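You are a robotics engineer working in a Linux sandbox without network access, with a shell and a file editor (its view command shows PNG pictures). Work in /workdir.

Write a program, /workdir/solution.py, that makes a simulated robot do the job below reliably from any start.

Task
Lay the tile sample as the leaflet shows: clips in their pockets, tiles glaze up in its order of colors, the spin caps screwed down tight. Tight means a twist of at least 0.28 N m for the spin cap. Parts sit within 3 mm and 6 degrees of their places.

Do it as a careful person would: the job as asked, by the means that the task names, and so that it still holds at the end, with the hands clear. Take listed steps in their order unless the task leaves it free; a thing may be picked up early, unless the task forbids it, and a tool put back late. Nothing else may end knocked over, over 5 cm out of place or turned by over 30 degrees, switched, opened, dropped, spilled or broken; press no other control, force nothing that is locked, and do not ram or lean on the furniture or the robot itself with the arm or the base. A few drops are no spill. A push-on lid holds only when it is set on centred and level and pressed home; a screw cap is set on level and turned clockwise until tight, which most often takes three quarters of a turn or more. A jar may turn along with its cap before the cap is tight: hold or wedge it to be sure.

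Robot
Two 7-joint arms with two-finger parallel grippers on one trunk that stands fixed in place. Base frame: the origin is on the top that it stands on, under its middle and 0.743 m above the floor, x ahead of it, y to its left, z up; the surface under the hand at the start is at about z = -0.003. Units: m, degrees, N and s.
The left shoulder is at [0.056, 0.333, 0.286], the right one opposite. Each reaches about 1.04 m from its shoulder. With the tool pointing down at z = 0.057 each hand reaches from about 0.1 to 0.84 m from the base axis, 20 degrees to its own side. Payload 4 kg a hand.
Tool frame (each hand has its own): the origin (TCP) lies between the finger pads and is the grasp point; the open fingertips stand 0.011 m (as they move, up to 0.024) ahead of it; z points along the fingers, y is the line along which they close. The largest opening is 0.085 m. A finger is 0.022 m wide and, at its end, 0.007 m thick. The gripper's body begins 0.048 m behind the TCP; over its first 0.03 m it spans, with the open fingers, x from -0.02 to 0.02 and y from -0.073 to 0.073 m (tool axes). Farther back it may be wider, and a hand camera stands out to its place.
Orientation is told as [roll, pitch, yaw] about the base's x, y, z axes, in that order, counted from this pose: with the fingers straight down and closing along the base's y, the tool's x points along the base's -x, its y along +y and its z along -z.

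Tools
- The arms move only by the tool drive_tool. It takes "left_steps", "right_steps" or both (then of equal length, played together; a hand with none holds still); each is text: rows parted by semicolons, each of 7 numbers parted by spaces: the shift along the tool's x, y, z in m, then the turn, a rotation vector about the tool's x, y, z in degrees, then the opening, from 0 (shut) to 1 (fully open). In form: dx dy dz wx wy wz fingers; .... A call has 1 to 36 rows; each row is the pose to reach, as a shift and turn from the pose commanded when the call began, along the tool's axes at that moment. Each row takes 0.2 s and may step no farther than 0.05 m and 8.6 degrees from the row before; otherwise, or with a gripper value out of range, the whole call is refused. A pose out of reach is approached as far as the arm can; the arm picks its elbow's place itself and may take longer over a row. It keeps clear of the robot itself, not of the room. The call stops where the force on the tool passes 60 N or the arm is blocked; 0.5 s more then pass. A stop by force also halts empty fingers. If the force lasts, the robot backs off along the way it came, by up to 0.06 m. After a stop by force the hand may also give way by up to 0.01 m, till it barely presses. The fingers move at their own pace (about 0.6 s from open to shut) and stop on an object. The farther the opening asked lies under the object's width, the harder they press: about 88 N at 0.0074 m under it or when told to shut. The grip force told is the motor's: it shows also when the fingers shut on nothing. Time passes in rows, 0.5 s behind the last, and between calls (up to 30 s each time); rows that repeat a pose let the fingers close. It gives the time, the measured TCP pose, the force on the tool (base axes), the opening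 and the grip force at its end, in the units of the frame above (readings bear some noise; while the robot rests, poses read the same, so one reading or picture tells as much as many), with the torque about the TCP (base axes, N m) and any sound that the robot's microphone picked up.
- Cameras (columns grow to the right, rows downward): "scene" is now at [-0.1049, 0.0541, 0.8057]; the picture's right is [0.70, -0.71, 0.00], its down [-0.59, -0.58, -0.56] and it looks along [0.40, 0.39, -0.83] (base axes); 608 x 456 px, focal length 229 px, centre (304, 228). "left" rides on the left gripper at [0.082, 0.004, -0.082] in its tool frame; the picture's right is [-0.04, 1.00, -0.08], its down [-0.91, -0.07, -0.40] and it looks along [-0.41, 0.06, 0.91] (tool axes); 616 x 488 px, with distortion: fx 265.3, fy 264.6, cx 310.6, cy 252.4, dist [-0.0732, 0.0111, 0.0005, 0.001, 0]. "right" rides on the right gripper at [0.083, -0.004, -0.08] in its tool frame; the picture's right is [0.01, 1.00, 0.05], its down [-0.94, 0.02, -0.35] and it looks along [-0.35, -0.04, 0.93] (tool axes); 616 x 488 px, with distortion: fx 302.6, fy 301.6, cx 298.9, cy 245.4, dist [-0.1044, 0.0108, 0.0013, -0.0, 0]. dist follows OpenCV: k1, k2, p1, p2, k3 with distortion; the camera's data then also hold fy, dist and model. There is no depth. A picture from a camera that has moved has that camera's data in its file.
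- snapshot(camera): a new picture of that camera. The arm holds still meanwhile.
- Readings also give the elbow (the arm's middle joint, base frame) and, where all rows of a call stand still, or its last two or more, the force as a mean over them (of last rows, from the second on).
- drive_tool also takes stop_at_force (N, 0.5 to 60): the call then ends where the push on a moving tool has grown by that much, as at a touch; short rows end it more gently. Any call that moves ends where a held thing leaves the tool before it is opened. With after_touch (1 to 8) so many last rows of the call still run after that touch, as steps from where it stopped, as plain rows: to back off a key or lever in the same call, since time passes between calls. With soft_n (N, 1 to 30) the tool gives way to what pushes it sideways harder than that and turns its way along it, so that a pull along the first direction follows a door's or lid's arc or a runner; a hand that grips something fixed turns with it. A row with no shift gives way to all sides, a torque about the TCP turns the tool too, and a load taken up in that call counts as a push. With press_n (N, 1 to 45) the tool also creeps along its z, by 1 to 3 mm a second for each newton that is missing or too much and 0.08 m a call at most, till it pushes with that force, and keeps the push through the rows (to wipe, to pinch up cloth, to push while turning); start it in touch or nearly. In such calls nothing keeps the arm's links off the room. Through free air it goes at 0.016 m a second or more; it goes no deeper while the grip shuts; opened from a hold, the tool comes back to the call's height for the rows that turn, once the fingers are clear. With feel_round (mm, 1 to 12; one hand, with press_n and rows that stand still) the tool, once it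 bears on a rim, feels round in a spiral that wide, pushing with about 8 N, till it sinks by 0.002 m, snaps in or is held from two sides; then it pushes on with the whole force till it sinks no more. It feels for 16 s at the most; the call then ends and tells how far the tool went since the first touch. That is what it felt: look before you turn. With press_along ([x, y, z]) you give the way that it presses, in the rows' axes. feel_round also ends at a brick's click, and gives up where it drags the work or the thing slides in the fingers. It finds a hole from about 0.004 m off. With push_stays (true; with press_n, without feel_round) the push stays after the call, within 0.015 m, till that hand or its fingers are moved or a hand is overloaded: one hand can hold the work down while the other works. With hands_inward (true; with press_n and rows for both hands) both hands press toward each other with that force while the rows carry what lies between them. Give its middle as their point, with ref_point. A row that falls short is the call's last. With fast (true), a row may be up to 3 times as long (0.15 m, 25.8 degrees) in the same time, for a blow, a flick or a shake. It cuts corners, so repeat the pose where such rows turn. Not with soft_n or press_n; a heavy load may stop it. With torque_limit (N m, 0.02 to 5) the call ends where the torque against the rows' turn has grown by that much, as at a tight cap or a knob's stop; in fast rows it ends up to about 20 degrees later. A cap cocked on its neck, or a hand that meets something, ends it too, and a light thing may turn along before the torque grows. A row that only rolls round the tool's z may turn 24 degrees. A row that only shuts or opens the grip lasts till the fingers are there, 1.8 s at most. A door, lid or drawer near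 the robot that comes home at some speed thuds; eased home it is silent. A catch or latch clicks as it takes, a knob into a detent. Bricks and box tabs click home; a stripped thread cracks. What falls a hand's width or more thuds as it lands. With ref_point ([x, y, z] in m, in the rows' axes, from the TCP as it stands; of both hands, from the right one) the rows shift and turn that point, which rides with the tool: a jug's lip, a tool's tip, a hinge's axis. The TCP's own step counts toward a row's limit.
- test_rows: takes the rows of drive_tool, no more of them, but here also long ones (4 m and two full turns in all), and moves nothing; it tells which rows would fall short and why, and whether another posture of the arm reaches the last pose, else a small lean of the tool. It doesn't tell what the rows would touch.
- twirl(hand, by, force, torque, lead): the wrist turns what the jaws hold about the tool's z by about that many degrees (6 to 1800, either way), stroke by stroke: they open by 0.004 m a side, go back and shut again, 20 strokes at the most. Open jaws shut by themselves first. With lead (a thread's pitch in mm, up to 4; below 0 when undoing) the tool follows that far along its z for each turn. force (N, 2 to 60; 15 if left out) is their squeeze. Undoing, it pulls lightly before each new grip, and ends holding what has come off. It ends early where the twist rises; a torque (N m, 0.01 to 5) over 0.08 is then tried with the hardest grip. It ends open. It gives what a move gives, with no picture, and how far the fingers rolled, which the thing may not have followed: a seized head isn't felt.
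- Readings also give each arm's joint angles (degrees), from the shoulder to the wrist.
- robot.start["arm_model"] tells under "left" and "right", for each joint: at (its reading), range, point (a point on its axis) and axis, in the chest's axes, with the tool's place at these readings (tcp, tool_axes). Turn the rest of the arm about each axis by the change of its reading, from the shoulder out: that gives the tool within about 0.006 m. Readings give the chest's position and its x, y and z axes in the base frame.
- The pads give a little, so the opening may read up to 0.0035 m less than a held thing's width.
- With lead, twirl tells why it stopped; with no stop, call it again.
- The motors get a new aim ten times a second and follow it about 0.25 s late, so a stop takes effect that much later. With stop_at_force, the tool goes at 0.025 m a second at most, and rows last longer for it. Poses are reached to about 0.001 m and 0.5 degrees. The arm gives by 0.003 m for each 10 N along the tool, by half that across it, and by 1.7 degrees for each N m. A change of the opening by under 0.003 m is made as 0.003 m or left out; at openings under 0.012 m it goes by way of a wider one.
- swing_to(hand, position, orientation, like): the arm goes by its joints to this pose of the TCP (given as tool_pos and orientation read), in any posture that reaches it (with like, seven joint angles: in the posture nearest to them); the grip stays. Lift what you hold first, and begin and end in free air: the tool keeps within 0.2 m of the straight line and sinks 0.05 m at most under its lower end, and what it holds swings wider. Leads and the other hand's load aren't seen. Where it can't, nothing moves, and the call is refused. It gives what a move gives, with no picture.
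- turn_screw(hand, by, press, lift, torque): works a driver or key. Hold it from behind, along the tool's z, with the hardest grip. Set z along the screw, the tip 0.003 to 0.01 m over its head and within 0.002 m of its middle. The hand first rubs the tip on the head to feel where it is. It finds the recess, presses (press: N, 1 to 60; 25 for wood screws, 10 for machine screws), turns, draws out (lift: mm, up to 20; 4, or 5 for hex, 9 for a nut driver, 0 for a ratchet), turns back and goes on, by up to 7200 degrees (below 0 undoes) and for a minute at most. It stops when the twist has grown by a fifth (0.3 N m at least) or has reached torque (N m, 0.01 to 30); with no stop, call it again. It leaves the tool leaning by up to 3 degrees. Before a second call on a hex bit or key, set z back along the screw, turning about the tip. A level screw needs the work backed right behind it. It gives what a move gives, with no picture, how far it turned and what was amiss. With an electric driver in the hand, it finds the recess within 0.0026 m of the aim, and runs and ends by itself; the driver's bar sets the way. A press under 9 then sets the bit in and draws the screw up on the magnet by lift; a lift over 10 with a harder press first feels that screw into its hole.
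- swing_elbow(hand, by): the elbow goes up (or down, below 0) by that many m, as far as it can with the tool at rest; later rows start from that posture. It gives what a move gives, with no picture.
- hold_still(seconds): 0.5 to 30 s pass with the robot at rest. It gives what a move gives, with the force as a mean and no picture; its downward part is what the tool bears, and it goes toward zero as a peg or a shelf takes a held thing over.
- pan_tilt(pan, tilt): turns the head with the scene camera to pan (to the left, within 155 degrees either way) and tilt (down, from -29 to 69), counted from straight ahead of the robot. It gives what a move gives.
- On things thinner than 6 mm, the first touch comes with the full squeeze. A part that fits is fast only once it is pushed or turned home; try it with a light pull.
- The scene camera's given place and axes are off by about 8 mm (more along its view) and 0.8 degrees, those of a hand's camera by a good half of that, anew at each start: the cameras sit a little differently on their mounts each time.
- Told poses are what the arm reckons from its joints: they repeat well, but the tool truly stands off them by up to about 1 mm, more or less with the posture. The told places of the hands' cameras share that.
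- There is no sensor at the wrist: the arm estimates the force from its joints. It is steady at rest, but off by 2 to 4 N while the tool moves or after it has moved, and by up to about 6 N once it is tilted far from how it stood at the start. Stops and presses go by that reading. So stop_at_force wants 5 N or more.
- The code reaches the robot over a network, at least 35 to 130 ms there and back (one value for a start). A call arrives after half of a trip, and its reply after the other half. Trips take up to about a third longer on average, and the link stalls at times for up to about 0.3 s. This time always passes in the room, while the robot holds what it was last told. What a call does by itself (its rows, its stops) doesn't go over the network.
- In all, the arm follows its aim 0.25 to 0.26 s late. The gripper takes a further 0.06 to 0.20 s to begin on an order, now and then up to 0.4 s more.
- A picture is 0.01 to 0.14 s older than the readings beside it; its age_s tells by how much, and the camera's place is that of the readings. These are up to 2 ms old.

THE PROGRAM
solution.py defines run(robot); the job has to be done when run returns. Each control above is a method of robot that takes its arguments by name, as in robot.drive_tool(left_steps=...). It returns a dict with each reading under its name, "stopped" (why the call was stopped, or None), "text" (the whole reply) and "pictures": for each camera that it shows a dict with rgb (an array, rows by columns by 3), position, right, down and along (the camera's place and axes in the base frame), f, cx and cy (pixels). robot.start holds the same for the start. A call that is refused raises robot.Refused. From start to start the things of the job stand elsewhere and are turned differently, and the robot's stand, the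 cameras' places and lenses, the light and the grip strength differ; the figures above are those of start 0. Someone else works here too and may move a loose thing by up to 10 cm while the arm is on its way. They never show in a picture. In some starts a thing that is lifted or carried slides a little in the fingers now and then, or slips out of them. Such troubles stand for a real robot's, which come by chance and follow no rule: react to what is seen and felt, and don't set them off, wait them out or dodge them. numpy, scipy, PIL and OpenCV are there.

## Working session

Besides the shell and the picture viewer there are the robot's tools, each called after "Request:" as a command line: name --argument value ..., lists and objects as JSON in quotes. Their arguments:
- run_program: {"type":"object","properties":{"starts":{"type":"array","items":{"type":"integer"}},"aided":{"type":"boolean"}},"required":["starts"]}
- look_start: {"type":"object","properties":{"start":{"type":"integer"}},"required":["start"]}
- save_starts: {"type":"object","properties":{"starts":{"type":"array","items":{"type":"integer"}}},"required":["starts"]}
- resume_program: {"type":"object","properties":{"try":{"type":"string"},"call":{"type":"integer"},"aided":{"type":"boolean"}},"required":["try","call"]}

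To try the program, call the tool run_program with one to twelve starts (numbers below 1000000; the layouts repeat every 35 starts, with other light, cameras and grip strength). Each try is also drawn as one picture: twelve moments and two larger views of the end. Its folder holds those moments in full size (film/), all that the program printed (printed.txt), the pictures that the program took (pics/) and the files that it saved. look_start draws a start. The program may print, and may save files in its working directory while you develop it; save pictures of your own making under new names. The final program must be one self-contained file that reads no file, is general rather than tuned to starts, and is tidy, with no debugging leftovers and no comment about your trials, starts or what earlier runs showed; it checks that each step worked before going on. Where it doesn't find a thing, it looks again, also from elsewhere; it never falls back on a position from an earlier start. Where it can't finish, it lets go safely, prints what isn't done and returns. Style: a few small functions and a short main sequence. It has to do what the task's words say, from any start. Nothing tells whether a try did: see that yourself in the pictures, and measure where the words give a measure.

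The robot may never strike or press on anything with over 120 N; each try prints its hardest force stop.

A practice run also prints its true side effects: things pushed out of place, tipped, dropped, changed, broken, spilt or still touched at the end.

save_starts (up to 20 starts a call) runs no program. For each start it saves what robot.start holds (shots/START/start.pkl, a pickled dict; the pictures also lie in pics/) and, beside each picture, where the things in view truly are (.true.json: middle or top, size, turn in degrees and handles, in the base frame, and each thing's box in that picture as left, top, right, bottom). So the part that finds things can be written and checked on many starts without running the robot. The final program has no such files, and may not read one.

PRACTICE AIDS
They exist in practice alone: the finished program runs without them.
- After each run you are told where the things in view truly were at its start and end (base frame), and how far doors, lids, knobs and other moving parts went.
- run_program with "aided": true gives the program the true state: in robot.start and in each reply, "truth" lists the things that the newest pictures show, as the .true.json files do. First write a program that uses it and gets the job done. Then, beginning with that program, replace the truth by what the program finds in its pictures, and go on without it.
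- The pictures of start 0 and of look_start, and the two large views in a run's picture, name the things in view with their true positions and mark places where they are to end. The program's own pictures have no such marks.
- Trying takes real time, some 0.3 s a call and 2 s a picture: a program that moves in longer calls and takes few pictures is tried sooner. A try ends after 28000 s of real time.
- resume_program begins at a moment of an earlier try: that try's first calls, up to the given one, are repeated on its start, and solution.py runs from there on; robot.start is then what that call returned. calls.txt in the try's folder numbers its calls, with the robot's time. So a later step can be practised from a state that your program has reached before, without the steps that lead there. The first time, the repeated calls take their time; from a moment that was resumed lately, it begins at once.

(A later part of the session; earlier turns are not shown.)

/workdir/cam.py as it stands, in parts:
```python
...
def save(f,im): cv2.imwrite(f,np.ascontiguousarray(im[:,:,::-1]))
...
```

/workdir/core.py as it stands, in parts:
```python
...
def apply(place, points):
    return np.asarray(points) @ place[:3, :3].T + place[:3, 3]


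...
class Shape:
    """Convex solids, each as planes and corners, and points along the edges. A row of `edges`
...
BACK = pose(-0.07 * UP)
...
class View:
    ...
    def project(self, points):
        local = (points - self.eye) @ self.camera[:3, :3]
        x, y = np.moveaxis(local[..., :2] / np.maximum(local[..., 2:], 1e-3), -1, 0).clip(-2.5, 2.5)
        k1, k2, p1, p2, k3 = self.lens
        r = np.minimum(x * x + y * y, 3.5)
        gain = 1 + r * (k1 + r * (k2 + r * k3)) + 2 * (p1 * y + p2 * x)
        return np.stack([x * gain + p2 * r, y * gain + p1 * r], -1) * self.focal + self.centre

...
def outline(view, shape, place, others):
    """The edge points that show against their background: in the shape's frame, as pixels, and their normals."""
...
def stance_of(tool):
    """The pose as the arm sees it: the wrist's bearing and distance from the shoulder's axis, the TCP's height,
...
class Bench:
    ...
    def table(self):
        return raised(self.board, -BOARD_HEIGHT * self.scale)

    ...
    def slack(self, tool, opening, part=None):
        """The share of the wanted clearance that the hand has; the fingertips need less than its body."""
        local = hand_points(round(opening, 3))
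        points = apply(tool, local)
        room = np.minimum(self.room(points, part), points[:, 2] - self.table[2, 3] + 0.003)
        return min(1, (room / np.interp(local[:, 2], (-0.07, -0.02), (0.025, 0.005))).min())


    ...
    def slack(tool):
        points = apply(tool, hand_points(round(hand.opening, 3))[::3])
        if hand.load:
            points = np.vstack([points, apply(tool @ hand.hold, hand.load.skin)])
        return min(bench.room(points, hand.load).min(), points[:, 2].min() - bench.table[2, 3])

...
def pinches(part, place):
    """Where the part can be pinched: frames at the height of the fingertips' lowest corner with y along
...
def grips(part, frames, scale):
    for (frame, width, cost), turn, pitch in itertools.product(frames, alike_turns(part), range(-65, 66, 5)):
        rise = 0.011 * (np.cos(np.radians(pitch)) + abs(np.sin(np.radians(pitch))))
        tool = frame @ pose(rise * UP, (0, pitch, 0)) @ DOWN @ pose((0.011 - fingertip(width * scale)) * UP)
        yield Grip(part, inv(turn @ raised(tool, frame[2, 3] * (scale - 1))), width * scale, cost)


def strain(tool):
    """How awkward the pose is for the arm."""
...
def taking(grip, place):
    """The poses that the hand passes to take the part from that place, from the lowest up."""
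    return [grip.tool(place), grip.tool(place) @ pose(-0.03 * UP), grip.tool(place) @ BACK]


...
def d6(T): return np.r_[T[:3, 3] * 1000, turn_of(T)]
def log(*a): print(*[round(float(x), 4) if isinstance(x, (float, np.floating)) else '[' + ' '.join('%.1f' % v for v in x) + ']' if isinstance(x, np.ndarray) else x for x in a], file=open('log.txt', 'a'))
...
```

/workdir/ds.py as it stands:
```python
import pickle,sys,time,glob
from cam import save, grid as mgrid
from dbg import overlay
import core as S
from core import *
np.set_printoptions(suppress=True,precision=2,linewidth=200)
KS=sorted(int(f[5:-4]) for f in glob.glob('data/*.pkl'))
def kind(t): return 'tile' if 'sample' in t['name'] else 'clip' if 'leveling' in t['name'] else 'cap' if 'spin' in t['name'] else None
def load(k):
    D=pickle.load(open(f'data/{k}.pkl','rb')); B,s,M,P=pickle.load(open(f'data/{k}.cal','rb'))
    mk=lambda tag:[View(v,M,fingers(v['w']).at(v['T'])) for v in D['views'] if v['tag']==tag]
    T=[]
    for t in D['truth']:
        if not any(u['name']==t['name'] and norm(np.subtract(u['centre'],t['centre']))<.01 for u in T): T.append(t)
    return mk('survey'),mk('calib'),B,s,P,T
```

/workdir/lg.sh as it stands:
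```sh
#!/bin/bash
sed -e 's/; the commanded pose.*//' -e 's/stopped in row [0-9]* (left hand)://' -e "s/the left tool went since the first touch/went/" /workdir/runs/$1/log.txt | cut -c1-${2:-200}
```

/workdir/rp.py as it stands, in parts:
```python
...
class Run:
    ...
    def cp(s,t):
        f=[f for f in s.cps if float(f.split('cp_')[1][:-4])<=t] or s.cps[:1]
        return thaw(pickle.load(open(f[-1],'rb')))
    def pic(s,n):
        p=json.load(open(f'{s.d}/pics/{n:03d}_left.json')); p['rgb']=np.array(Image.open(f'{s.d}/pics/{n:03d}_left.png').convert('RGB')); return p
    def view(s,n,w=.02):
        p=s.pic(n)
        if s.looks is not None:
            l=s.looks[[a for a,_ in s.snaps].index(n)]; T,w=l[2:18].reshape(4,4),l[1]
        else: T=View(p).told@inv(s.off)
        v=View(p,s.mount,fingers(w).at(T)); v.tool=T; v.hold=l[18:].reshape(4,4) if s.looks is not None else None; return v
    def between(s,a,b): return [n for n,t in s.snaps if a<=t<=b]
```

Request:
run_program --starts '[12,13,14,15,17,18,20,22]' --aided true

```text
start 12: the program ran to its end; ended at 1586 s after 1226 calls; force stops 0; side effects: sb cap0 was turned back after it was tightened; picture: runs/033_start12/film.png
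truly, at the start (base frame, m): green sample tile middle [0.29, 0.301, 0.004], turned -80.0 degrees; white sample tile middle [0.092, 0.189, 0.004], turned 11.0 degrees; orange sample tile middle [0.461, 0.259, 0.004], turned -96.0 degrees; blue sample tile middle [0.384, 0.254, 0.004], turned -98.0 degrees; leveling clip middle [0.117, -0.171, 0.022], turned -5.0 degrees; leveling clip middle [0.15, 0.001, 0.022], turned 7.0 degrees; leveling clip middle [0.143, 0.058, 0.022], turned -31.0 degrees; spin cap middle [0.433, -0.165, 0.012], turned -121.0 degrees; spin cap middle [0.223, -0.102, 0.012], turned -154.0 degrees; spin cap middle [0.406, -0.234, 0.012], turned -101.0 degrees; tile leaflet middle [0.605, 0.02, 0.136], turned -92.0 degrees; gooseneck spout middle [0.431, -0.375, 0.106], turned 178.0 degrees; soap pump middle [0.327, -0.404, 0.044], turned -162.0 degrees; blue valve cartridge middle [0.264, -0.422, 0.038], turned -92.0 degrees
truly, at the end (base frame, m): green sample tile middle [0.418, 0.027, 0.018], turned -92.0 degrees; white sample tile middle [0.363, 0.029, 0.018], turned -91.0 degrees; orange sample tile middle [0.31, 0.032, 0.018], turned -92.0 degrees; blue sample tile middle [0.257, 0.033, 0.018], turned -90.0 degrees; leveling clip middle [0.392, 0.068, 0.034], turned -90.0 degrees; leveling clip middle [0.335, -0.011, 0.034], turned -92.0 degrees; leveling clip middle [0.285, 0.073, 0.034], turned -91.0 degrees; spin cap middle [0.335, -0.011, 0.037], turned -148.0 degrees; spin cap middle [0.392, 0.068, 0.037], turned -153.0 degrees; spin cap middle [0.285, 0.073, 0.037], turned -172.0 degrees; tile leaflet middle [0.605, 0.02, 0.136], turned -92.0 degrees; bonnet nut middle [0.184, -0.49, 0.007], turned -105.0 degrees; gooseneck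 spout middle [0.431, -0.375, 0.106], turned 178.0 degrees; red valve cartridge middle [0.204, -0.42, 0.038], turned -92.0 degrees; soap pump middle [0.327, -0.404, 0.044], turned -162.0 degrees; blue valve cartridge middle [0.264, -0.422, 0.038], turned -92.0 degrees
The tile sample is laid and the caps are tight.

start 13: the program ran to its end; ended at 1552 s after 1210 calls; force stops 0; side effects: sb cap0 was turned back after it was tightened; picture: runs/033_start13/film.png
truly, at the start (base frame, m): green sample tile middle [0.227, 0.318, -0.003], turned -41.0 degrees; white sample tile middle [0.376, 0.24, -0.003], turned -98.0 degrees; orange sample tile middle [0.459, 0.23, -0.003], turned -103.0 degrees; blue sample tile middle [0.085, 0.116, -0.003], turned 139.0 degrees; leveling clip middle [0.425, -0.159, 0.015], turned 130.0 degrees; leveling clip middle [0.177, -0.023, 0.015], turned 163.0 degrees; leveling clip middle [0.138, -0.218, 0.015], turned 16.0 degrees; spin cap middle [0.183, -0.142, 0.005], turned 57.0 degrees; spin cap middle [0.3, -0.175, 0.005], turned 10.0 degrees; spin cap middle [0.109, -0.121, 0.005], turned 47.0 degrees; gooseneck spout middle [0.393, -0.382, 0.099], turned 174.0 degrees; tile leaflet middle [0.595, -0.027, 0.131], turned -97.0 degrees; soap pump middle [0.287, -0.404, 0.037], turned -166.0 degrees; blue valve cartridge middle [0.223, -0.418, 0.031], turned -96.0 degrees
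truly, at the end (base frame, m): green sample tile middle [0.406, 0.02, 0.011], turned -96.0 degrees; white sample tile middle [0.355, 0.025, 0.011], turned -94.0 degrees; orange sample tile middle [0.3, 0.031, 0.011], turned -96.0 degrees; blue sample tile middle [0.248, 0.036, 0.011], turned 85.0 degrees; leveling clip middle [0.323, -0.011, 0.027], turned 84.0 degrees; leveling clip middle [0.384, 0.062, 0.027], turned 85.0 degrees; leveling clip middle [0.278, 0.073, 0.027], turned -94.0 degrees; spin cap middle [0.384, 0.062, 0.029], turned -99.0 degrees; spin cap middle [0.323, -0.011, 0.029], turned -164.0 degrees; spin cap middle [0.278, 0.073, 0.029], turned -114.0 degrees; tile leaflet middle [0.595, -0.027, 0.131], turned -97.0 degrees; gooseneck spout middle [0.393, -0.382, 0.099], turned 174.0 degrees; bonnet nut middle [0.195, -0.557, 0.0], turned -47.0 degrees; soap pump middle [0.287, -0.404, 0.037], turned -166.0 degrees; blue valve cartridge middle [0.223, -0.418, 0.031], turned -96.0 degrees; red valve cartridge middle [0.164, -0.412, 0.031], turned -96.0 degrees
The tile sample is laid and the caps are tight.

start 14: the program ran to its end; ended at 1727 s after 1249 calls; force stops 0; side effects: sb cap0 was turned back after it was tightened; picture: runs/033_start14/film.png
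truly, at the start (base frame, m): green sample tile middle [0.29, 0.457, 0.004], turned 77.0 degrees; white sample tile middle [0.155, 0.457, 0.004], turned 88.0 degrees; orange sample tile middle [0.519, 0.526, 0.004], turned 5.0 degrees; blue sample tile middle [0.392, 0.488, 0.004], turned -72.0 degrees; leveling clip middle [0.24, -0.02, 0.022], turned 89.0 degrees; leveling clip middle [0.219, 0.042, 0.022], turned -34.0 degrees; leveling clip middle [0.422, 0.1, 0.022], turned -163.0 degrees; spin cap middle [0.447, 0.047, 0.012], turned 61.0 degrees; spin cap middle [0.103, 0.236, 0.012], turned 136.0 degrees; spin cap middle [0.167, 0.055, 0.012], turned 51.0 degrees; gooseneck spout middle [0.449, -0.135, 0.106], turned 178.0 degrees; soap pump middle [0.345, -0.164, 0.044], turned -162.0 degrees; blue valve cartridge middle [0.282, -0.183, 0.038], turned -92.0 degrees; red valve cartridge middle [0.222, -0.181, 0.038], turned -92.0 degrees; tile leaflet middle [0.615, 0.246, 0.139], turned -91.0 degrees
truly, at the end (base frame, m): green sample tile middle [0.434, 0.268, 0.019], turned -92.0 degrees; white sample tile middle [0.378, 0.269, 0.019], turned -90.0 degrees; orange sample tile middle [0.325, 0.271, 0.019], turned -91.0 degrees; blue sample tile middle [0.27, 0.272, 0.019], turned 89.0 degrees; leveling clip middle [0.351, 0.229, 0.034], turned 88.0 degrees; leveling clip middle [0.408, 0.309, 0.034], turned -89.0 degrees; leveling clip middle [0.298, 0.312, 0.034], turned -90.0 degrees; spin cap middle [0.351, 0.229, 0.038], turned -148.0 degrees; spin cap middle [0.298, 0.312, 0.038], turned -43.0 degrees; spin cap middle [0.408, 0.309, 0.038], turned -107.0 degrees; tile leaflet middle [0.615, 0.246, 0.139], turned -91.0 degrees; spout ring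 middle [0.22, -0.722, 0.009], turned -92.0 degrees; trim bell middle [0.31, -0.725, 0.016], turned -92.0 degrees; trim bell middle [0.4, -0.727, 0.016], turned -92.0 degrees
The tile sample is laid and the caps are tight.

start 15: the program ran to its end; ended at 2123 s after 1670 calls; force stops 0; side effects: sb cap0 was turned back after it was tightened; picture: runs/033_start15/film.png
truly, at the start (base frame, m): green sample tile middle [0.163, 0.45, 0.004], turned 85.0 degrees; white sample tile middle [0.296, 0.47, 0.004], turned 80.0 degrees; orange sample tile middle [0.474, 0.553, 0.004], turned -72.0 degrees; blue sample tile middle [0.415, 0.477, 0.004], turned -83.0 degrees; leveling clip middle [0.156, 0.315, 0.021], turned -178.0 degrees; leveling clip middle [0.241, -0.004, 0.021], turned 177.0 degrees; leveling clip middle [0.422, 0.125, 0.021], turned 166.0 degrees; spin cap middle [0.442, 0.022, 0.011], turned -28.0 degrees; spin cap middle [0.282, 0.144, 0.011], turned 25.0 degrees; spin cap middle [0.34, 0.058, 0.011], turned 123.0 degrees; gooseneck spout middle [0.473, -0.118, 0.106], turned 180.0 degrees; soap pump middle [0.37, -0.151, 0.044], turned -160.0 degrees; blue valve cartridge middle [0.308, -0.172, 0.038], turned -90.0 degrees; tile leaflet middle [0.633, 0.282, 0.134], turned -90.0 degrees; red valve cartridge middle [0.248, -0.171, 0.038], turned -90.0 degrees
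truly, at the end (base frame, m): green sample tile middle [0.443, 0.284, 0.018], turned -90.0 degrees; white sample tile middle [0.391, 0.283, 0.019], turned -88.0 degrees; orange sample tile middle [0.339, 0.284, 0.02], turned 91.0 degrees; blue sample tile middle [0.285, 0.283, 0.019], turned 90.0 degrees; leveling clip middle [0.366, 0.245, 0.035], turned 92.0 degrees; leveling clip middle [0.312, 0.321, 0.035], turned 98.0 degrees; leveling clip middle [0.418, 0.322, 0.033], turned 91.0 degrees; spin cap middle [0.312, 0.321, 0.038], turned 151.0 degrees; spin cap middle [0.418, 0.322, 0.036], turned -70.0 degrees; spin cap middle [0.366, 0.245, 0.038], turned 28.0 degrees; tile leaflet middle [0.633, 0.282, 0.134], turned -90.0 degrees; spout ring middle [0.261, -0.711, 0.009], turned -90.0 degrees; trim bell middle [0.351, -0.712, 0.016], turned -90.0 degrees
Looking again, as stopped in row 7 (left hand): the held thing left the tool; the commanded pose is now the measured one.
Looking again, as there is no way to fetch the part.
The tile sample is laid and the caps are tight.

start 17: the program ran to its end; ended at 665 s after 457 calls; force stops 0; side effects: none; picture: runs/033_start17/film.png
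truly, at the start (base frame, m): green sample tile middle [0.397, 0.493, -0.005], turned 100.0 degrees; white sample tile middle [0.313, 0.444, -0.005], turned 93.0 degrees; orange sample tile middle [0.162, 0.524, -0.005], turned 147.0 degrees; blue sample tile middle [0.483, 0.48, -0.005], turned 94.0 degrees; leveling clip middle [0.127, 0.201, 0.013], turned 3.0 degrees; leveling clip middle [0.158, 0.34, 0.013], turned 62.0 degrees; leveling clip middle [0.459, 0.102, 0.013], turned 78.0 degrees; spin cap middle [0.178, 0.221, 0.003], turned 64.0 degrees; spin cap middle [0.38, 0.03, 0.003], turned 62.0 degrees; spin cap middle [0.32, 0.053, 0.003], turned -67.0 degrees; gooseneck spout middle [0.466, -0.149, 0.098], turned 179.0 degrees; soap pump middle [0.363, -0.18, 0.035], turned -161.0 degrees; blue valve cartridge middle [0.3, -0.199, 0.029], turned -91.0 degrees; red valve cartridge middle [0.24, -0.198, 0.029], turned -91.0 degrees; tile leaflet middle [0.635, 0.248, 0.133], turned -91.0 degrees
truly, at the end (base frame, m): green sample tile middle [0.397, 0.493, -0.005], turned 100.0 degrees; white sample tile middle [0.313, 0.444, -0.005], turned 93.0 degrees; orange sample tile middle [0.162, 0.524, -0.005], turned 147.0 degrees; blue sample tile middle [0.483, 0.48, -0.005], turned 94.0 degrees; leveling clip middle [0.421, 0.293, 0.025], turned -92.0 degrees; leveling clip middle [0.366, 0.214, 0.025], turned 89.0 degrees; leveling clip middle [0.496, 0.266, 0.005], turned 88.0 degrees; spin cap middle [0.178, 0.221, 0.003], turned 64.0 degrees; spin cap middle [0.38, 0.03, 0.003], turned 62.0 degrees; spin cap middle [0.32, 0.053, 0.003], turned -67.0 degrees; tile leaflet middle [0.635, 0.248, 0.133], turned -91.0 degrees; spout ring middle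 [0.242, -0.738, 0.0], turned -91.0 degrees; trim bell middle [0.332, -0.74, 0.007], turned -91.0 degrees
Looking again, as stopped in row 10 (left hand): the held thing left the tool; the commanded pose is now the measured one.
Looking again, as there is no way to fetch the part.
Looking again, as there is no way to fetch the part.
Looking again, as there is no way to fetch the part.
Not in place: clip, green tile, white tile, orange tile, blue tile, cap, cap, cap

start 18: the program ran to its end; ended at 1665 s after 1263 calls; force stops 0; side effects: sb cap0 was turned back after it was tightened; picture: runs/033_start18/film.png
truly, at the start (base frame, m): green sample tile middle [0.089, 0.218, 0.004], turned -25.0 degrees; white sample tile middle [0.384, 0.293, 0.004], turned -100.0 degrees; orange sample tile middle [0.294, 0.218, 0.004], turned -102.0 degrees; blue sample tile middle [0.473, 0.272, 0.004], turned -93.0 degrees; leveling clip middle [0.361, -0.099, 0.021], turned 12.0 degrees; leveling clip middle [0.243, -0.2, 0.021], turned -12.0 degrees; leveling clip middle [0.44, -0.095, 0.021], turned 109.0 degrees; spin cap middle [0.27, -0.324, 0.011], turned 26.0 degrees; spin cap middle [0.096, -0.148, 0.011], turned 63.0 degrees; spin cap middle [0.33, -0.176, 0.011], turned 78.0 degrees; gooseneck spout middle [0.461, -0.358, 0.107], turned 180.0 degrees; tile leaflet middle [0.623, 0.041, 0.137], turned -90.0 degrees; soap pump middle [0.358, -0.39, 0.044], turned -160.0 degrees; blue valve cartridge middle [0.296, -0.411, 0.038], turned -90.0 degrees; red valve cartridge middle [0.236, -0.411, 0.038], turned -90.0 degrees
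truly, at the end (base frame, m): green sample tile middle [0.43, 0.043, 0.017], turned -91.0 degrees; white sample tile middle [0.381, 0.043, 0.017], turned 91.0 degrees; orange sample tile middle [0.329, 0.044, 0.017], turned -91.0 degrees; blue sample tile middle [0.281, 0.044, 0.017], turned -90.0 degrees; leveling clip middle [0.305, 0.081, 0.032], turned -90.0 degrees; leveling clip middle [0.355, 0.006, 0.032], turned -90.0 degrees; leveling clip middle [0.405, 0.081, 0.032], turned 90.0 degrees; spin cap middle [0.305, 0.081, 0.034], turned 108.0 degrees; spin cap middle [0.405, 0.081, 0.034], turned -171.0 degrees; spin cap middle [0.355, 0.006, 0.034], turned 169.0 degrees; tile leaflet middle [0.623, 0.041, 0.137], turned -90.0 degrees; bonnet nut middle [0.289, -0.568, 0.007], turned -63.0 degrees; red valve cartridge middle [0.236, -0.411, 0.038], turned -90.0 degrees; blue valve cartridge middle [0.296, -0.411, 0.038], turned -90.0 degrees; soap pump middle [0.358, -0.39, 0.044], turned -160.0 degrees; gooseneck spout middle [0.461, -0.358, 0.107], turned 180.0 degrees
The tile sample is laid and the caps are tight.

start 20: the program ran to its end; ended at 1573 s after 1163 calls; force stops 0; side effects: sb cap0 was turned back after it was tightened; picture: runs/033_start20/film.png
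truly, at the start (base frame, m): green sample tile middle [0.537, 0.518, 0.001], turned -93.0 degrees; white sample tile middle [0.348, 0.565, 0.001], turned 100.0 degrees; orange sample tile middle [0.138, 0.625, 0.001], turned 129.0 degrees; blue sample tile middle [0.45, 0.568, 0.001], turned -94.0 degrees; leveling clip middle [0.378, 0.109, 0.02], turned -12.0 degrees; leveling clip middle [0.2, 0.338, 0.02], turned -133.0 degrees; leveling clip middle [0.304, 0.223, 0.02], turned 60.0 degrees; spin cap middle [0.236, 0.111, 0.009], turned 53.0 degrees; spin cap middle [0.249, 0.233, 0.009], turned -118.0 degrees; spin cap middle [0.399, 0.212, 0.009], turned -39.0 degrees; gooseneck spout middle [0.457, -0.062, 0.103], turned 174.0 degrees; soap pump middle [0.351, -0.083, 0.041], turned -166.0 degrees; blue valve cartridge middle [0.287, -0.098, 0.035], turned -96.0 degrees; red valve cartridge middle [0.228, -0.091, 0.035], turned -96.0 degrees; tile leaflet middle [0.671, 0.351, 0.122], turned -97.0 degrees; bonnet nut middle [0.181, -0.248, 0.004], turned -135.0 degrees
truly, at the end (base frame, m): green sample tile middle [0.475, 0.34, 0.016], turned -96.0 degrees; white sample tile middle [0.42, 0.345, 0.016], turned 85.0 degrees; orange sample tile middle [0.366, 0.351, 0.016], turned 83.0 degrees; blue sample tile middle [0.311, 0.357, 0.016], turned -96.0 degrees; leveling clip middle [0.452, 0.383, 0.032], turned 86.0 degrees; leveling clip middle [0.342, 0.396, 0.032], turned -96.0 degrees; spin cap middle [0.452, 0.383, 0.035], turned -81.0 degrees; spin cap middle [0.342, 0.396, 0.035], turned 92.0 degrees; spin cap middle [0.388, 0.307, 0.035], turned 144.0 degrees; tile leaflet middle [0.671, 0.351, 0.122], turned -97.0 degrees; trim bell middle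 [0.272, -0.639, 0.014], turned -96.0 degrees; spout ring middle [0.183, -0.629, 0.006], turned -96.0 degrees; trim bell middle [0.362, -0.649, 0.014], turned -96.0 degrees
The tile sample is laid and the caps are tight.

start 22: the program ran to its end; ended at 1813 s after 1390 calls; force stops 0; side effects: sb cap0 was turned back after it was tightened; picture: runs/033_start22/film.png
truly, at the start (base frame, m): green sample tile middle [0.416, 0.283, 0.0], turned -97.0 degrees; white sample tile middle [0.581, 0.294, 0.0], turned 158.0 degrees; orange sample tile middle [0.318, 0.313, 0.0], turned 90.0 degrees; blue sample tile middle [0.181, 0.31, 0.0], turned -83.0 degrees; leveling clip middle [0.12, 0.081, 0.018], turned 113.0 degrees; leveling clip middle [0.134, -0.182, 0.018], turned -88.0 degrees; leveling clip middle [0.347, -0.294, 0.018], turned 133.0 degrees; spin cap middle [0.157, 0.015, 0.008], turned 101.0 degrees; spin cap middle [0.32, -0.101, 0.008], turned -149.0 degrees; spin cap middle [0.156, -0.109, 0.008], turned -146.0 degrees; tile leaflet middle [0.603, -0.009, 0.118], turned -92.0 degrees; gooseneck spout middle [0.458, -0.362, 0.102], turned 179.0 degrees; soap pump middle [0.354, -0.393, 0.04], turned -161.0 degrees; blue valve cartridge middle [0.292, -0.414, 0.034], turned -91.0 degrees
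truly, at the end (base frame, m): green sample tile middle [0.434, 0.039, 0.014], turned -91.0 degrees; white sample tile middle [0.38, 0.04, 0.014], turned 91.0 degrees; orange sample tile middle [0.327, 0.041, 0.014], turned 89.0 degrees; blue sample tile middle [0.272, 0.041, 0.014], turned -90.0 degrees; leveling clip middle [0.299, 0.081, 0.03], turned 90.0 degrees; leveling clip middle [0.353, 0.0, 0.03], turned 89.0 degrees; spin cap middle [0.299, 0.081, 0.033], turned 97.0 degrees; spin cap middle [0.353, 0.0, 0.033], turned -145.0 degrees; spin cap middle [0.407, 0.08, 0.033], turned -93.0 degrees; tile leaflet middle [0.603, -0.009, 0.118], turned -92.0 degrees; bonnet nut middle [0.224, -0.547, 0.003], turned -97.0 degrees; red valve cartridge middle [0.232, -0.413, 0.034], turned -91.0 degrees; blue valve cartridge middle [0.292, -0.414, 0.034], turned -91.0 degrees; soap pump middle [0.354, -0.393, 0.04], turned -161.0 degrees; gooseneck spout middle [0.458, -0.362, 0.102], turned 179.0 degrees
Looking again, as the clip has slipped.
The tile sample is laid and the caps are tight.
```

```bash
cd /workdir && cat > tw.sh <<'EOF'
#!/bin/bash
# tw.sh RUN starts...
r=$1; shift
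for s in "$@"; do echo "== $s"; sed '/TURN BACK/,$d' runs/${r}_start$s/log.txt | grep -E "  turn|stopped|PLAN reach|TROUBLE|RUBBED|RECHECK" | awk '/PLAN reach/{printf "  R:\n"; next} /  turn/{if ($4>0.2 || ($2!=45 && $2!=90)) {sub(/\[.*/,""); print}; next} /^   stopped/{printf " S"; next} /^   !/{next} {print substr($0,1,110)}'; done
EOF
chmod +x tw.sh; ./tw.sh 033 12 13 14 15 18 20 22
```

```text
== 12
  R:
  turn 45 0.5 0.6 | 0 9 4 -2 5 14 8 1 9 8 13 19 65 
  turn 11 0.0 0.56 | 5 38 35 60 
  R:
  turn 45 0.7 0.21 | 0 -3 4 11 -3 -6 -2 -2 10 -7 5 33 33 
  turn 8 0.2 0.64 | 2 40 74 
  turn 4 0.1 0.47 | 4 46 
  R:
  turn 45 1.4 0.29 | -1 -6 6 -1 9 0 -8 5 8 -5 -8 10 30 
  turn 19 0.9 0.55 | 1 14 24 1 27 49 
  turn 4 0.7 0.41 | 14 45 
== 13
  R:
  turn 26 0.4 0.36 | -9 0 -4 18 34 29 29 49 
  turn 11 0.2 0.87 | -11 16 47 76 
  turn 8 0.0 0.55 | -13 46 48 
  R:
  turn 30 0.9 0.45 | 0 0 4 2 22 30 26 26 41 
  turn 4 0.5 0.69 | 3 57 
  R:
  turn 11 0.9 0.26 | 0 4 13 57 
  turn 11 0.7 0.67 | -6 25 44 64 
  turn 15 0.6 0.84 | 16 16 24 34 66 
== 14
  R:
  turn 22 0.4 0.54 | -2 -9 3 29 33 40 53 
  turn 4 0.2 0.52 | 17 58 
  R:
  turn 30 1.2 0.47 | -1 1 -4 -11 4 19 27 33 52 
  turn 4 0.9 0.61 | 8 64 
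  R:
  turn 45 0.5 0.21 | 1 7 7 18 11 12 8 9 20 17 14 26 43 
  turn 8 0.0 0.33 | -3 22 41 
  turn 4 0.0 0.54 | 23 58 
  turn 4 0.0 0.5 | 31 56 
== 15
TROUBLE stopped in row 7 (left hand): the held thing left the tool; the commanded pose is now the measured one
TROUBLE there is no way to fetch the part 484.3
  R:
  turn 45 0.0 0.31 | 1 0 8 -4 12 10 3 3 6 8 4 28 35 
  turn 15 0.0 0.39 | 7 28 40 32 43 
  turn 8 0.0 0.52 | 5 34 47 
  turn 4 0.0 0.6 | 4 70 
  R:
  turn 90 12.9 0.24 | 2 15 
  turn 45 0.9 0.29 | 0 3 -3 -1 11 4 10 5 5 20 24 3 31 
  turn 4 0.4 0.45 | 11 44 
  turn 4 0.4 0.45 | 1 44 
  R:
  turn 34 0.1 0.17 | 15 23 21 20 20 38 34 13 36 44 
  turn 22 0.0 0.53 | -4 31 22 18 25 43 54 
  turn 8 0.0 0.57 | 11 27 51 
== 18
  R:
  turn 38 0.3 0.8 | 2 -8 5 -17 7 20 -3 30 14 38 63 
  turn 4 0.0 0.55 | 0 54 
  R:
  turn 45 1.7 0.28 | -11 -12 -23 -18 -15 0 -5 0 4 -10 -16 -12 3 
  turn 41 0.2 0.37 | 0 4 0 -14 -10 -7 -9 -4 18 9 17 44 
  turn 8 0.0 0.41 | 20 30 54 
  turn 11 0.0 0.79 | -17 47 44 65 
  R:
  turn 4 0.2 0.29 | 22 61 
  turn 8 0.1 0.76 | -7 27 59 
  turn 4 0.0 0.76 | 4 52 
== 20
  R:
  turn 22 0.7 0.46 | -8 4 -1 9 30 29 56 
  turn 8 0.4 0.65 | 4 26 50 
  R:
  turn 26 1.2 0.6 | -2 -16 -13 -4 -4 7 40 55 
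  turn 4 1.0 0.69 | 0 52 
  R:
  turn 15 1.0 0.56 | -3 5 -9 -6 66 
  turn 4 0.9 0.56 | -13 46 
== 22
TROUBLE the clip has slipped 246.1
  RUBBED [-0.5 4.5 -0.0] [-1.9, -4.9, 7.6]
  RUBBED [1.0 4.5 -0.0] [-4.2, -5.9, 10.1]
  RUBBED [-0.7 3.5 -0.0] [-0.4, -4.4, 8.8]
  RUBBED [0.6 3.5 -0.0] [-2.8, -5.7, 10.1]
  RUBBED [-0.4 2.7 -0.0] [-0.8, -5.0, 8.0]
  R:
  turn 45 0.0 0.36 | -1 17 11 20 7 13 19 18 28 23 25 24 54 
  turn 11 0.0 0.53 | -15 -4 30 46 
  turn 4 0.0 0.65 | 6 61 
  R:
  turn 45 0.0 0.39 | -1 8 4 6 -2 9 4 0 6 4 13 33 41 
  turn 11 0.0 0.72 | -6 28 38 68 
  turn 4 0.0 0.53 | -2 45 
  R:
  turn 38 0.7 0.5 | 0 5 -5 0 2 -1 10 1 5 6 45 
  turn 4 0.3 0.45 | 9 47 
```

```bash
cd /workdir && ./lg.sh 033_start17 330 | tail -24; echo; grep -n -B3 -A8 "TROUBLE" runs/033_start15/log.txt | cut -c1-330
```

```text
  press {} [0.6 0.4 0.5 0.1 -0.0 -0.3] [-1.1, -1.2, 7.8]
  AFTER clip 0.85 [0.6 -0.2 -0.3 -0.1 -0.2 -0.2]
PLAN fetch clip final 3.5 7.4 w 0.0025 pitch 40 [44.0 275.1 33.7 17.1 -11.7 38.2] [16.4 323.4 54.2 72.2 -38.1 12.3] 388.2 real 554
  unreachable (row 32: the arm would meet the robot's body; short by 0.006 m and 0.0 degrees; no clear posture reaches the l 1
  seen clip 0.92 [-0.0 0.2 0.0 0.0 -0.0 2.6]
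  seen clip 0.91 [-0.5 0.1 0.0 -0.0 -0.0 -2.7]
  gripped 0.0028 0.0025 [-0.1 -0.4 -0.0 0.0 -0.3 -0.1] [-0.1, 2.4, 1.0]
  held 0.91 [4.0 -0.1 -2.3 0.1 -3.5 -0.0] 4.7 0.0028 SLID
  held 0.9 [-0.4 0.2 -0.1 -0.1 -0.2 0.1] 0.6 0.0028 
  press {} [3.8 3.6 2.7 -0.0 -0.2 -0.2] [-0.2, 0.2, 7.2]
  press {} [-0.5 0.2 2.6 -0.0 -0.3 -0.3] [-0.1, 0.6, 6.6]
  press {'feel_round': 2} [-3.5 0.4 -0.6 -0.2 -1.3 0.2] [-1.0, -4.6, 7.4]
  AFTER clip 0.75 [0.3 -0.5 -0.1 -0.2 -0.4 0.4]
  unreachable 0 0
TROUBLE there is no way to fetch the part 462.2
let go 0.0852 0.0 [0.2, 0.5, 0.3] [365.9 216.3 99.3] 462.2
parts or 1.00 wh 1.00 gr 1.00 bl 1.00 cl 0.61 [476.4 267.   21.   97.2  93.7  46.2] ca 0.97 ca 0.96 ca 0.95
  unreachable 0 0
TROUBLE there is no way to fetch the part 571.7
let go 0.0852 0.0 [0.7, 0.3, 1.3] [497.8 248.9 332.0] 571.7
parts or 1.00 wh 1.00 gr 1.00 bl 1.00 cl 0.65 [476.7 267.   20.9  98.4  94.   46.2] ca 0.96 ca 0.96 ca 0.95
  unreachable 0 0
TROUBLE there is no way to fetch the part 660.8
let go 0.0852 0.0 [0.3, 0.3, 2.3] [437.7 250.7 332.1] 660.8

19-  seen clip 0.85 [0.2 -0.3 0.0 0.0 -0.0 0.0]
20-  gripped 0.0027 0.0024 [0.2 0.2 0.2 -0.0 -0.1 -0.3] [-0.3, 1.1, -1.2]
21-   ! stopped in row 7 (left hand): the held thing left the tool; the commanded pose is now the measured one 
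22:TROUBLE stopped in row 7 (left hand): the held thing left the tool; the commanded pose is now the measured one 323.0
23-let go 0.0 25.6 [0.2, 1.6, -2.4] [242.0 -3.8 106.6] 323.0
24-parts wh 1.00 bl 1.00 gr 0.99 or 0.99 cl 0.84 cl 0.80 ca 0.98 ca 0.98 ca 0.92
25-PLAN fetch clip final 2.2 4.4 w 0.0024 pitch 30 [-1.9 258.4 42.3 3.9 -2.0 29.9] [-39.1 391.9 62.4 -51.2 23.4 18.8] 426.5 real 570
26-  unreachable (row 19: joint 1 at its end (1 is at the shoulder); short by 0.02 m and 3.0 degrees; another posture of the ar 22
27-  seen clip 0.88 [-0.1 -0.3 0.0 0.0 0.0 -1.0]
28-  seen clip 0.88 [-0.2 0.1 0.0 0.0 0.0 0.1]
29-  gripped 0.0027 0.0024 [-0.3 -0.3 -0.2 0.1 0.1 -0.0] [-1.0, 2.5, -1.6]
30-  held 0.88 [2.5 0.1 -1.2 -0.1 -2.9 0.1] 2.8 0.0027 
--
33-  press {} [0.8 -0.0 -0.5 0.2 -0.0 0.0] [-3.4, 0.6, 7.6]
34-  AFTER clip 0.85 [0.6 -0.5 -0.8 0.2 0.7 0.1]
35-  unreachable 75 (row 14: joint 1 at its end (1 is at the shoulder); short by 0.021 m and 5.0 degrees; another posture of the a (row 14: joint 1 at its end (1 is at the shoulder); short by 0.017 m and 4.0 degrees; another posture of the a (row 22: joint 6, 7 at its end (1 is at the shoulder); short by 0.044 m and 0.0 degrees;
36:TROUBLE there is no way to fetch the part 484.3
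37-let go 0.085 0.0 [-0.2, 0.6, -2.4] [365.3 244.8 107.5] 484.3
38-parts wh 1.00 bl 1.00 or 1.00 gr 0.99 cl 0.80 ca 0.98 ca 0.98 ca 0.91
39-PLAN fetch clip final 0.4 1.7 w 0.0024 pitch 15 [-51.5 427.3 42.0 47.7 -11.1 10.1] [-19.8 268.5 62.2 -70.4 14.2 5.0] 603.0 real 748
40-  seen clip 0.86 [0.7 0.4 0.0 -0.0 0.0 0.1]
41-  seen clip 0.88 [-0.1 -0.2 0.0 -0.0 -0.0 0.2]
42-  gripped 0.0027 0.0024 [-0.2 -0.3 0.7 -0.2 -0.0 0.1] [-1.2, 2.4, -2.8]
43-  held 0.9 [1.6 -0.0 -0.3 0.0 -2.4 0.0] 1.7 0.0027 
44-  held 0.83 [1.1 -0.3 -0.3 0.2 -2.3 -0.0] 1.3 0.0027 
```

```bash
cd /workdir && ./lg.sh 033_start15 190 | grep -E "AFTER|probe|TURN BACK|turn -|PLAN" | cut -c1-170 | tail -62; python - <<'EOF'
from rp import *
r=Run('033_start15'); h,b=r.cp(1e9); print(h.reply['clock']); ns=r.between(h.reply['clock']-1,1e9); print(ns)
o=Image.new('RGB',(1232,976))
for i,n in enumerate(ns[:4]): o.paste(Image.fromarray(r.pic(n)['rgb']),(i%2*616,i//2*488))
o.save('o.png')
EOF
```

```text
  probe 1.8 [-40.0 -0.0 0.0]
PLAN fetch clip final 0.1 0.3 w 0.0024 pitch 5 [-28.5 443.9 40.9 15.0 -1.3 4.8] [-5.8 359.3 61.1 -84.5 5.0 0.5] 244.0 real 394
  AFTER clip 0.82 [-0.1 -0.8 -0.7 -0.4 0.2 -0.2]
PLAN fetch clip final 0.1 0.2 w 0.0024 pitch 0 [-61.3 380.3 40.0 58.2 -0.0 -0.0] [-15.7 316.8 60.1 -74.5 0.0 -0.0] 297.3 real 440
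PLAN fetch clip final 2.2 4.4 w 0.0024 pitch 30 [-1.9 258.4 42.3 3.9 -2.0 29.9] [-39.1 391.9 62.4 -51.2 23.4 18.8] 426.5 real 570
  AFTER clip 0.85 [0.6 -0.5 -0.8 0.2 0.7 0.1]
PLAN fetch clip final 0.4 1.7 w 0.0024 pitch 15 [-51.5 427.3 42.0 47.7 -11.1 10.1] [-19.8 268.5 62.2 -70.4 14.2 5.0] 603.0 real 748
  AFTER clip 0.84 [-0.4 0.9 -0.6 -0.3 0.0 -0.3]
PLAN fetch green tile final 1.3 2.3 w 0.0487 pitch 20 [64.6 265.3 27.3 20.8 -7.1 18.7] [-23.5 417.7 49.6 -66.8 18.4 7.9] 678.5 real 816
  AFTER green tile 1.0 [-0.3 -1.0 -0.1 0.0 -0.1 0.1]
  probe -0.1 [-0.0 -0.0 0.0]
  probe -0.3 [-0.0 -0.0 0.0]
PLAN fetch white tile final 0.1 0.3 w 0.0487 pitch 5 [34.8 295.1 25.8 45.0 -3.5 3.5] [-12.7 339.5 48.0 -77.5 4.9 1.1] 759.2 real 885
  AFTER white tile 1.0 [-0.2 -1.0 0.6 0.0 -0.3 0.2]
  probe -0.1 [-0.0 -0.0 0.0]
  probe -0.2 [-0.0 -0.0 0.0]
PLAN fetch orange tile final 0.1 0.3 w 0.0487 pitch 0 [28.2 471.2 25.1 80.4 -0.0 0.0] [-9.5 282.8 47.1 -80.7 0.0 -0.0] 840.9 real 956
  AFTER orange tile 1.0 [-0.8 -1.0 -0.1 -0.0 0.3 0.1]
  probe 0.0 [0.0 -0.0 -0.0]
  probe 0.0 [-0.0 -0.0 0.0]
PLAN fetch blue tile final 0.8 1.9 w 0.0487 pitch 20 [38.0 432.2 27.5 59.5 -17.2 10.1] [-36.2 280.3 49.6 -54.0 16.2 11.8] 930.3 real 1075
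  AFTER blue tile 0.92 [-0.7 -1.2 0.1 0.0 -0.2 0.2]
  probe -0.1 [-0.0 -0.0 4.6]
  probe -0.1 [0.0 -0.0 8.6]
PLAN fetch cap final 0.0 0.1 w 0.0265 pitch 0 [-39.7 290.4 31.9 1.0 0.0 -0.0] [-1.3 357.7 56.0 -44.0 0.0 -0.0] 1023.7 real 1194
PLAN reach cap final 0 0.1 w 0.0265 pitch 0 [-1.3 357.7 56.0 -44.0 0.0 -0.0] 1065.5 real 1231
  AFTER cap 0.93 [-0.4 -0.0 17.3 0.2 0.3 -0.0]
  AFTER cap 0.96 [-0.2 -0.3 11.5 -0.1 0.5 -45.0]
  AFTER cap 0.95 [-0.2 -0.1 5.4 0.1 0.4 -45.0]
  AFTER cap 0.93 [-0.0 -0.2 0.8 -0.2 0.3 -45.0]
PLAN fetch cap final 0.0 0.1 w 0.0265 pitch 0 [-44.0 391.2 31.9 2.5 0.0 -0.0] [-15.7 316.8 55.9 -44.5 0.0 -0.0] 1334.6 real 1490
PLAN reach cap final 0 0.1 w 0.0265 pitch 0 [-15.7 316.8 55.9 -44.5 0.0 -0.0] 1381.9 real 1527
  AFTER cap 0.94 [-0.2 -0.1 17.9 0.1 0.2 -0.0]
  AFTER cap 0.95 [0.0 -0.0 12.1 0.0 0.4 -60.0]
  AFTER cap 0.94 [0.1 -0.1 6.6 0.1 0.5 -60.0]
  AFTER cap 0.92 [0.2 0.0 1.4 -0.0 0.2 -60.0]
  AFTER cap 0.9 [0.2 -0.0 0.9 0.0 0.1 -60.0]
PLAN fetch cap final 0.5 0.8 w 0.0265 pitch 10 [-32.3 491.4 33.5 87.2 -10.0 0.5] [-9.2 296.1 57.5 -36.0 5.9 8.1] 1622.2 real 1749
PLAN reach cap final 0 0.3 w 0.0265 pitch 10 [-9.2 296.1 57.5 -36.0 5.9 8.1] 1660.9 real 1786
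  AFTER cap 0.93 [-0.1 -0.1 17.5 0.1 -0.3 -0.0]
  AFTER cap 0.93 [0.1 -0.1 11.3 0.3 0.2 -45.0]
  AFTER cap 0.92 [-0.1 0.1 5.6 0.2 0.5 -45.0]
  AFTER cap 0.87 [1.1 0.7 0.8 -0.1 0.1 -45.0]
  AFTER green tile 0.89 [-0.2 -0.4 0.0 -0.0 0.0 0.1]
  probe -0.0 [-0.0 -0.0 0.0]
  probe -0.2 [-0.0 -0.0 0.0]
  AFTER white tile 1.0 [-0.6 0.3 0.6 -0.0 -0.4 1.9]
  probe 0.1 [-0.0 -0.0 0.0]
  probe -0.1 [-0.0 -0.0 0.0]
  AFTER orange tile 0.99 [-0.6 -0.2 0.1 -0.1 0.2 -0.0]
  probe 0.0 [0.0 -0.0 -0.0]
  probe -0.1 [-0.0 -0.0 0.0]
  AFTER blue tile 1.0 [0.4 0.3 0.0 -0.1 0.0 0.3]
  probe -0.3 [-0.0 -0.0 4.6]
  probe -0.1 [0.0 -0.0 8.6]
TURN BACK TEST
PLAN reach cap final 0 0.1 w 0.0265 pitch 0 [-1.3 357.7 56.0 -44.0 0.0 -0.0] 2050.8 real 2219
  turn -90 0.0 0.02 | -3 -32 -24 -22 -7 -10 -6 8 2 1 [-2.1, -0.3, -5.7] [-0.5 0.2 -2.4 -0.2 0.3 0.4]
PLAN reach cap final 0 0.1 w 0.0265 pitch 0 [-15.7 316.8 55.9 -44.5 0.0 -0.0] 2073.7 real 2249
  turn -90 0.0 -0.03 | 0 -31 -12 -16 -11 -8 -14 -10 -6 -13 [0.4, 2.0, -3.6] [-0.4 -0.0 -0.1 -0.4 0.3 0.0]
PLAN reach cap final 0 0.3 w 0.0265 pitch 10 [-9.2 296.1 57.5 -36.0 5.9 8.1] 2095.8 real 2275
  turn -90 0.0 0.0 | -3 -43 -37 -25 -11 -16 -9 -5 7 -10 [1.7, 0.4, -1.2] [-0.9 -0.1 -0.3 -0.1 0.2 0.0]
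1920.8
[1605, 1610, 1628, 1646, 1664]
```

View /workdir/o.png

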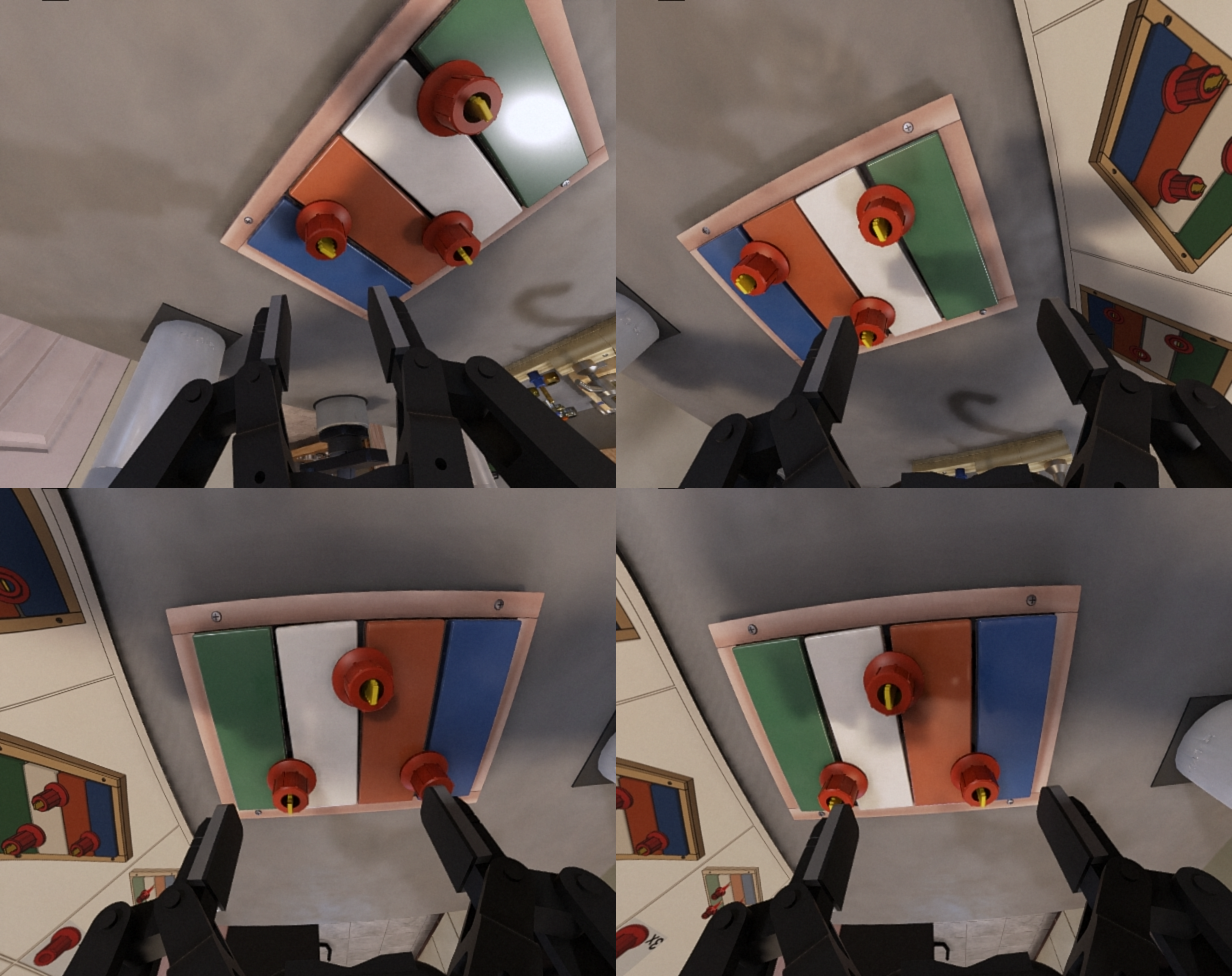

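```bash
cd /workdir && ./lg.sh 033_start17 200 | head -18; cat > t35.py <<'EOF'
from rp import *
r=Run('033_start17'); h,b=r.cp(600); ns=r.between(463,566)
p=[p for p in b.parts if p not in b.laid and p.kind=='clip'][0]; print(d6(p.place), p.place[:3,2], d6(inv(b.board)@p.place), b.table[2,3], b.scale, apply(p.place,(0,0,.023)))
o=Image.new('RGB',(1200,900))
for i,n in enumerate(ns[:12]):
    v=r.view(n); c=v.project(p.place[:3,3]).astype(int); im=np.array(Image.fromarray(r.pic(n)['rgb']).crop((c[0]-37,c[1]-37,c[0]+38,c[1]+38)).resize((300,300),Image.LANCZOS))
    for u in outline(v,p.shape,p.place,Shape())[1]: cv2.circle(im,tuple(((u-c+37.5)*4).astype(int)),1,(0,255,255),-1)
    o.paste(Image.fromarray(im),(i%4*300,i//4*300))
o.save('o.png')
G=list(grips(p,pinches(p,p.place),b.scale)); out=[]
for g in G:
    T=taking(g,p.place); s=max(strain(t) for t in T)
    out.append((min(b.slack(t,g.opening,p) for t in T),s,g.width,[round(b.slack(t,g.opening,p),2) for t in T],stance_of(T[0])*(1,1e3,1e3,1,1,1)))
for o in sorted(out,key=lambda o:-o[0])[:5]: print(o)
EOF
python t35.py
```

```text
let go 0.0852 0.0 [0.3, -0.9, 0.6] [444.3 643.2 400.0] 20.5
scene 0.8399 [370.0 248.0 12.0]
calibrated 1.0 [366.0 253.9 5.6 -0.0 0.0 -1.4] 1.0016
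  probe -0.7 [-20.0 -0.0 0.0]
calibrated 0.9994 [366.0 254.0 4.9 -0.1 0.0 -1.4] 1.0009
['green', 'white', 'orange', 'blue']
parts or 1.00 wh 1.00 gr 1.00 bl 1.00 cl 0.84 cl 0.81 cl 0.75 ca 0.97 ca 0.96 ca 0.93
PLAN fetch clip final 0.1 0.3 w 0.0025 pitch 0 [-29.8 459.7 32.2 -71.9 -0.0 0.0] [-5.8 362.9 52.6 -85.5 -0.1 0.0] 224.5 real 394
  seen clip 0.82 [0.1 0.3 0.0 0.0 -0.0 -0.3]
  seen clip 0.86 [0.2 -0.3 0.0 0.0 -0.0 -0.1]
  gripped 0.0028 0.0025 [-0.0 -0.5 0.0 -0.1 -0.0 0.3] [-1.5, 0.8, 0.2]
  held 0.93 [0.6 0.2 0.1 -0.1 -1.1 -0.0] 0.7 0.0028 
   !  the held thing left the tool
TROUBLE  the held thing left the tool
let go 0.0 26.8 [-0.8, -1.1, 0.7] [421.6 292.5 105.1] 245.3
parts or 1.00 wh 1.00 gr 1.00 bl 1.00 cl 0.83 cl 0.82 cl 0.64 [476.6 267.   20.8  97.5  93.7  46. ] ca 0.97 ca 0.96 ca 0.92
PLAN fetch clip final 2.3 4.5 w 0.0025 pitch 30 [-27.7 256.7 34.5 31.2 -15.5 25.7] [-29.0 408.4 54.9 -62.4 26.5 13.9] 340.6 real 509
  seen clip 0.87 [0.4 0.3 0.0 -0.0 0.0 1.9]
[476.43 267.01  20.95  97.19  93.74  46.25] [ 0.79 -0.03 -0.61] [110.08  15.66  16.16  96.24  95.04  46.99] -0.009813102107919112 1.0008874753704287 [0.49 0.27 0.01]
(np.float64(-4.106027585502822), inf, np.float64(0.01251109344213036), [np.float64(-3.09), np.float64(-3.24), np.float64(-4.11)], array([  -5.74,  752.95,    0.35, -176.47,   -6.15,   97.2 ]))
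(np.float64(-4.3826227269978535), inf, np.float64(0.01251109344213036), [np.float64(-3.22), np.float64(-3.37), np.float64(-4.38)], array([  -5.76,  750.52,   -2.83, -176.45,   -6.17,   97.2 ]))
(np.float64(-4.702358370797339), inf, np.float64(0.01251109344213036), [np.float64(-3.82), np.float64(-4.08), np.float64(-4.7)], array([  -5.73,  756.29,   10.61, -176.49,   -6.43,  102.19]))
(np.float64(-4.75081599532588), inf, np.float64(0.01251109344213036), [np.float64(-4.39), np.float64(-4.54), np.float64(-4.75)], array([ -5.74, 752.95,   0.35,   3.53,  -6.15,  97.2 ]))
(np.float64(-4.877931838158368), inf, np.float64(0.01251109344213036), [np.float64(-4.52), np.float64(-4.67), np.float64(-4.88)], array([ -5.76, 750.52,  -2.83,   3.55,  -6.17,  97.2 ]))
```

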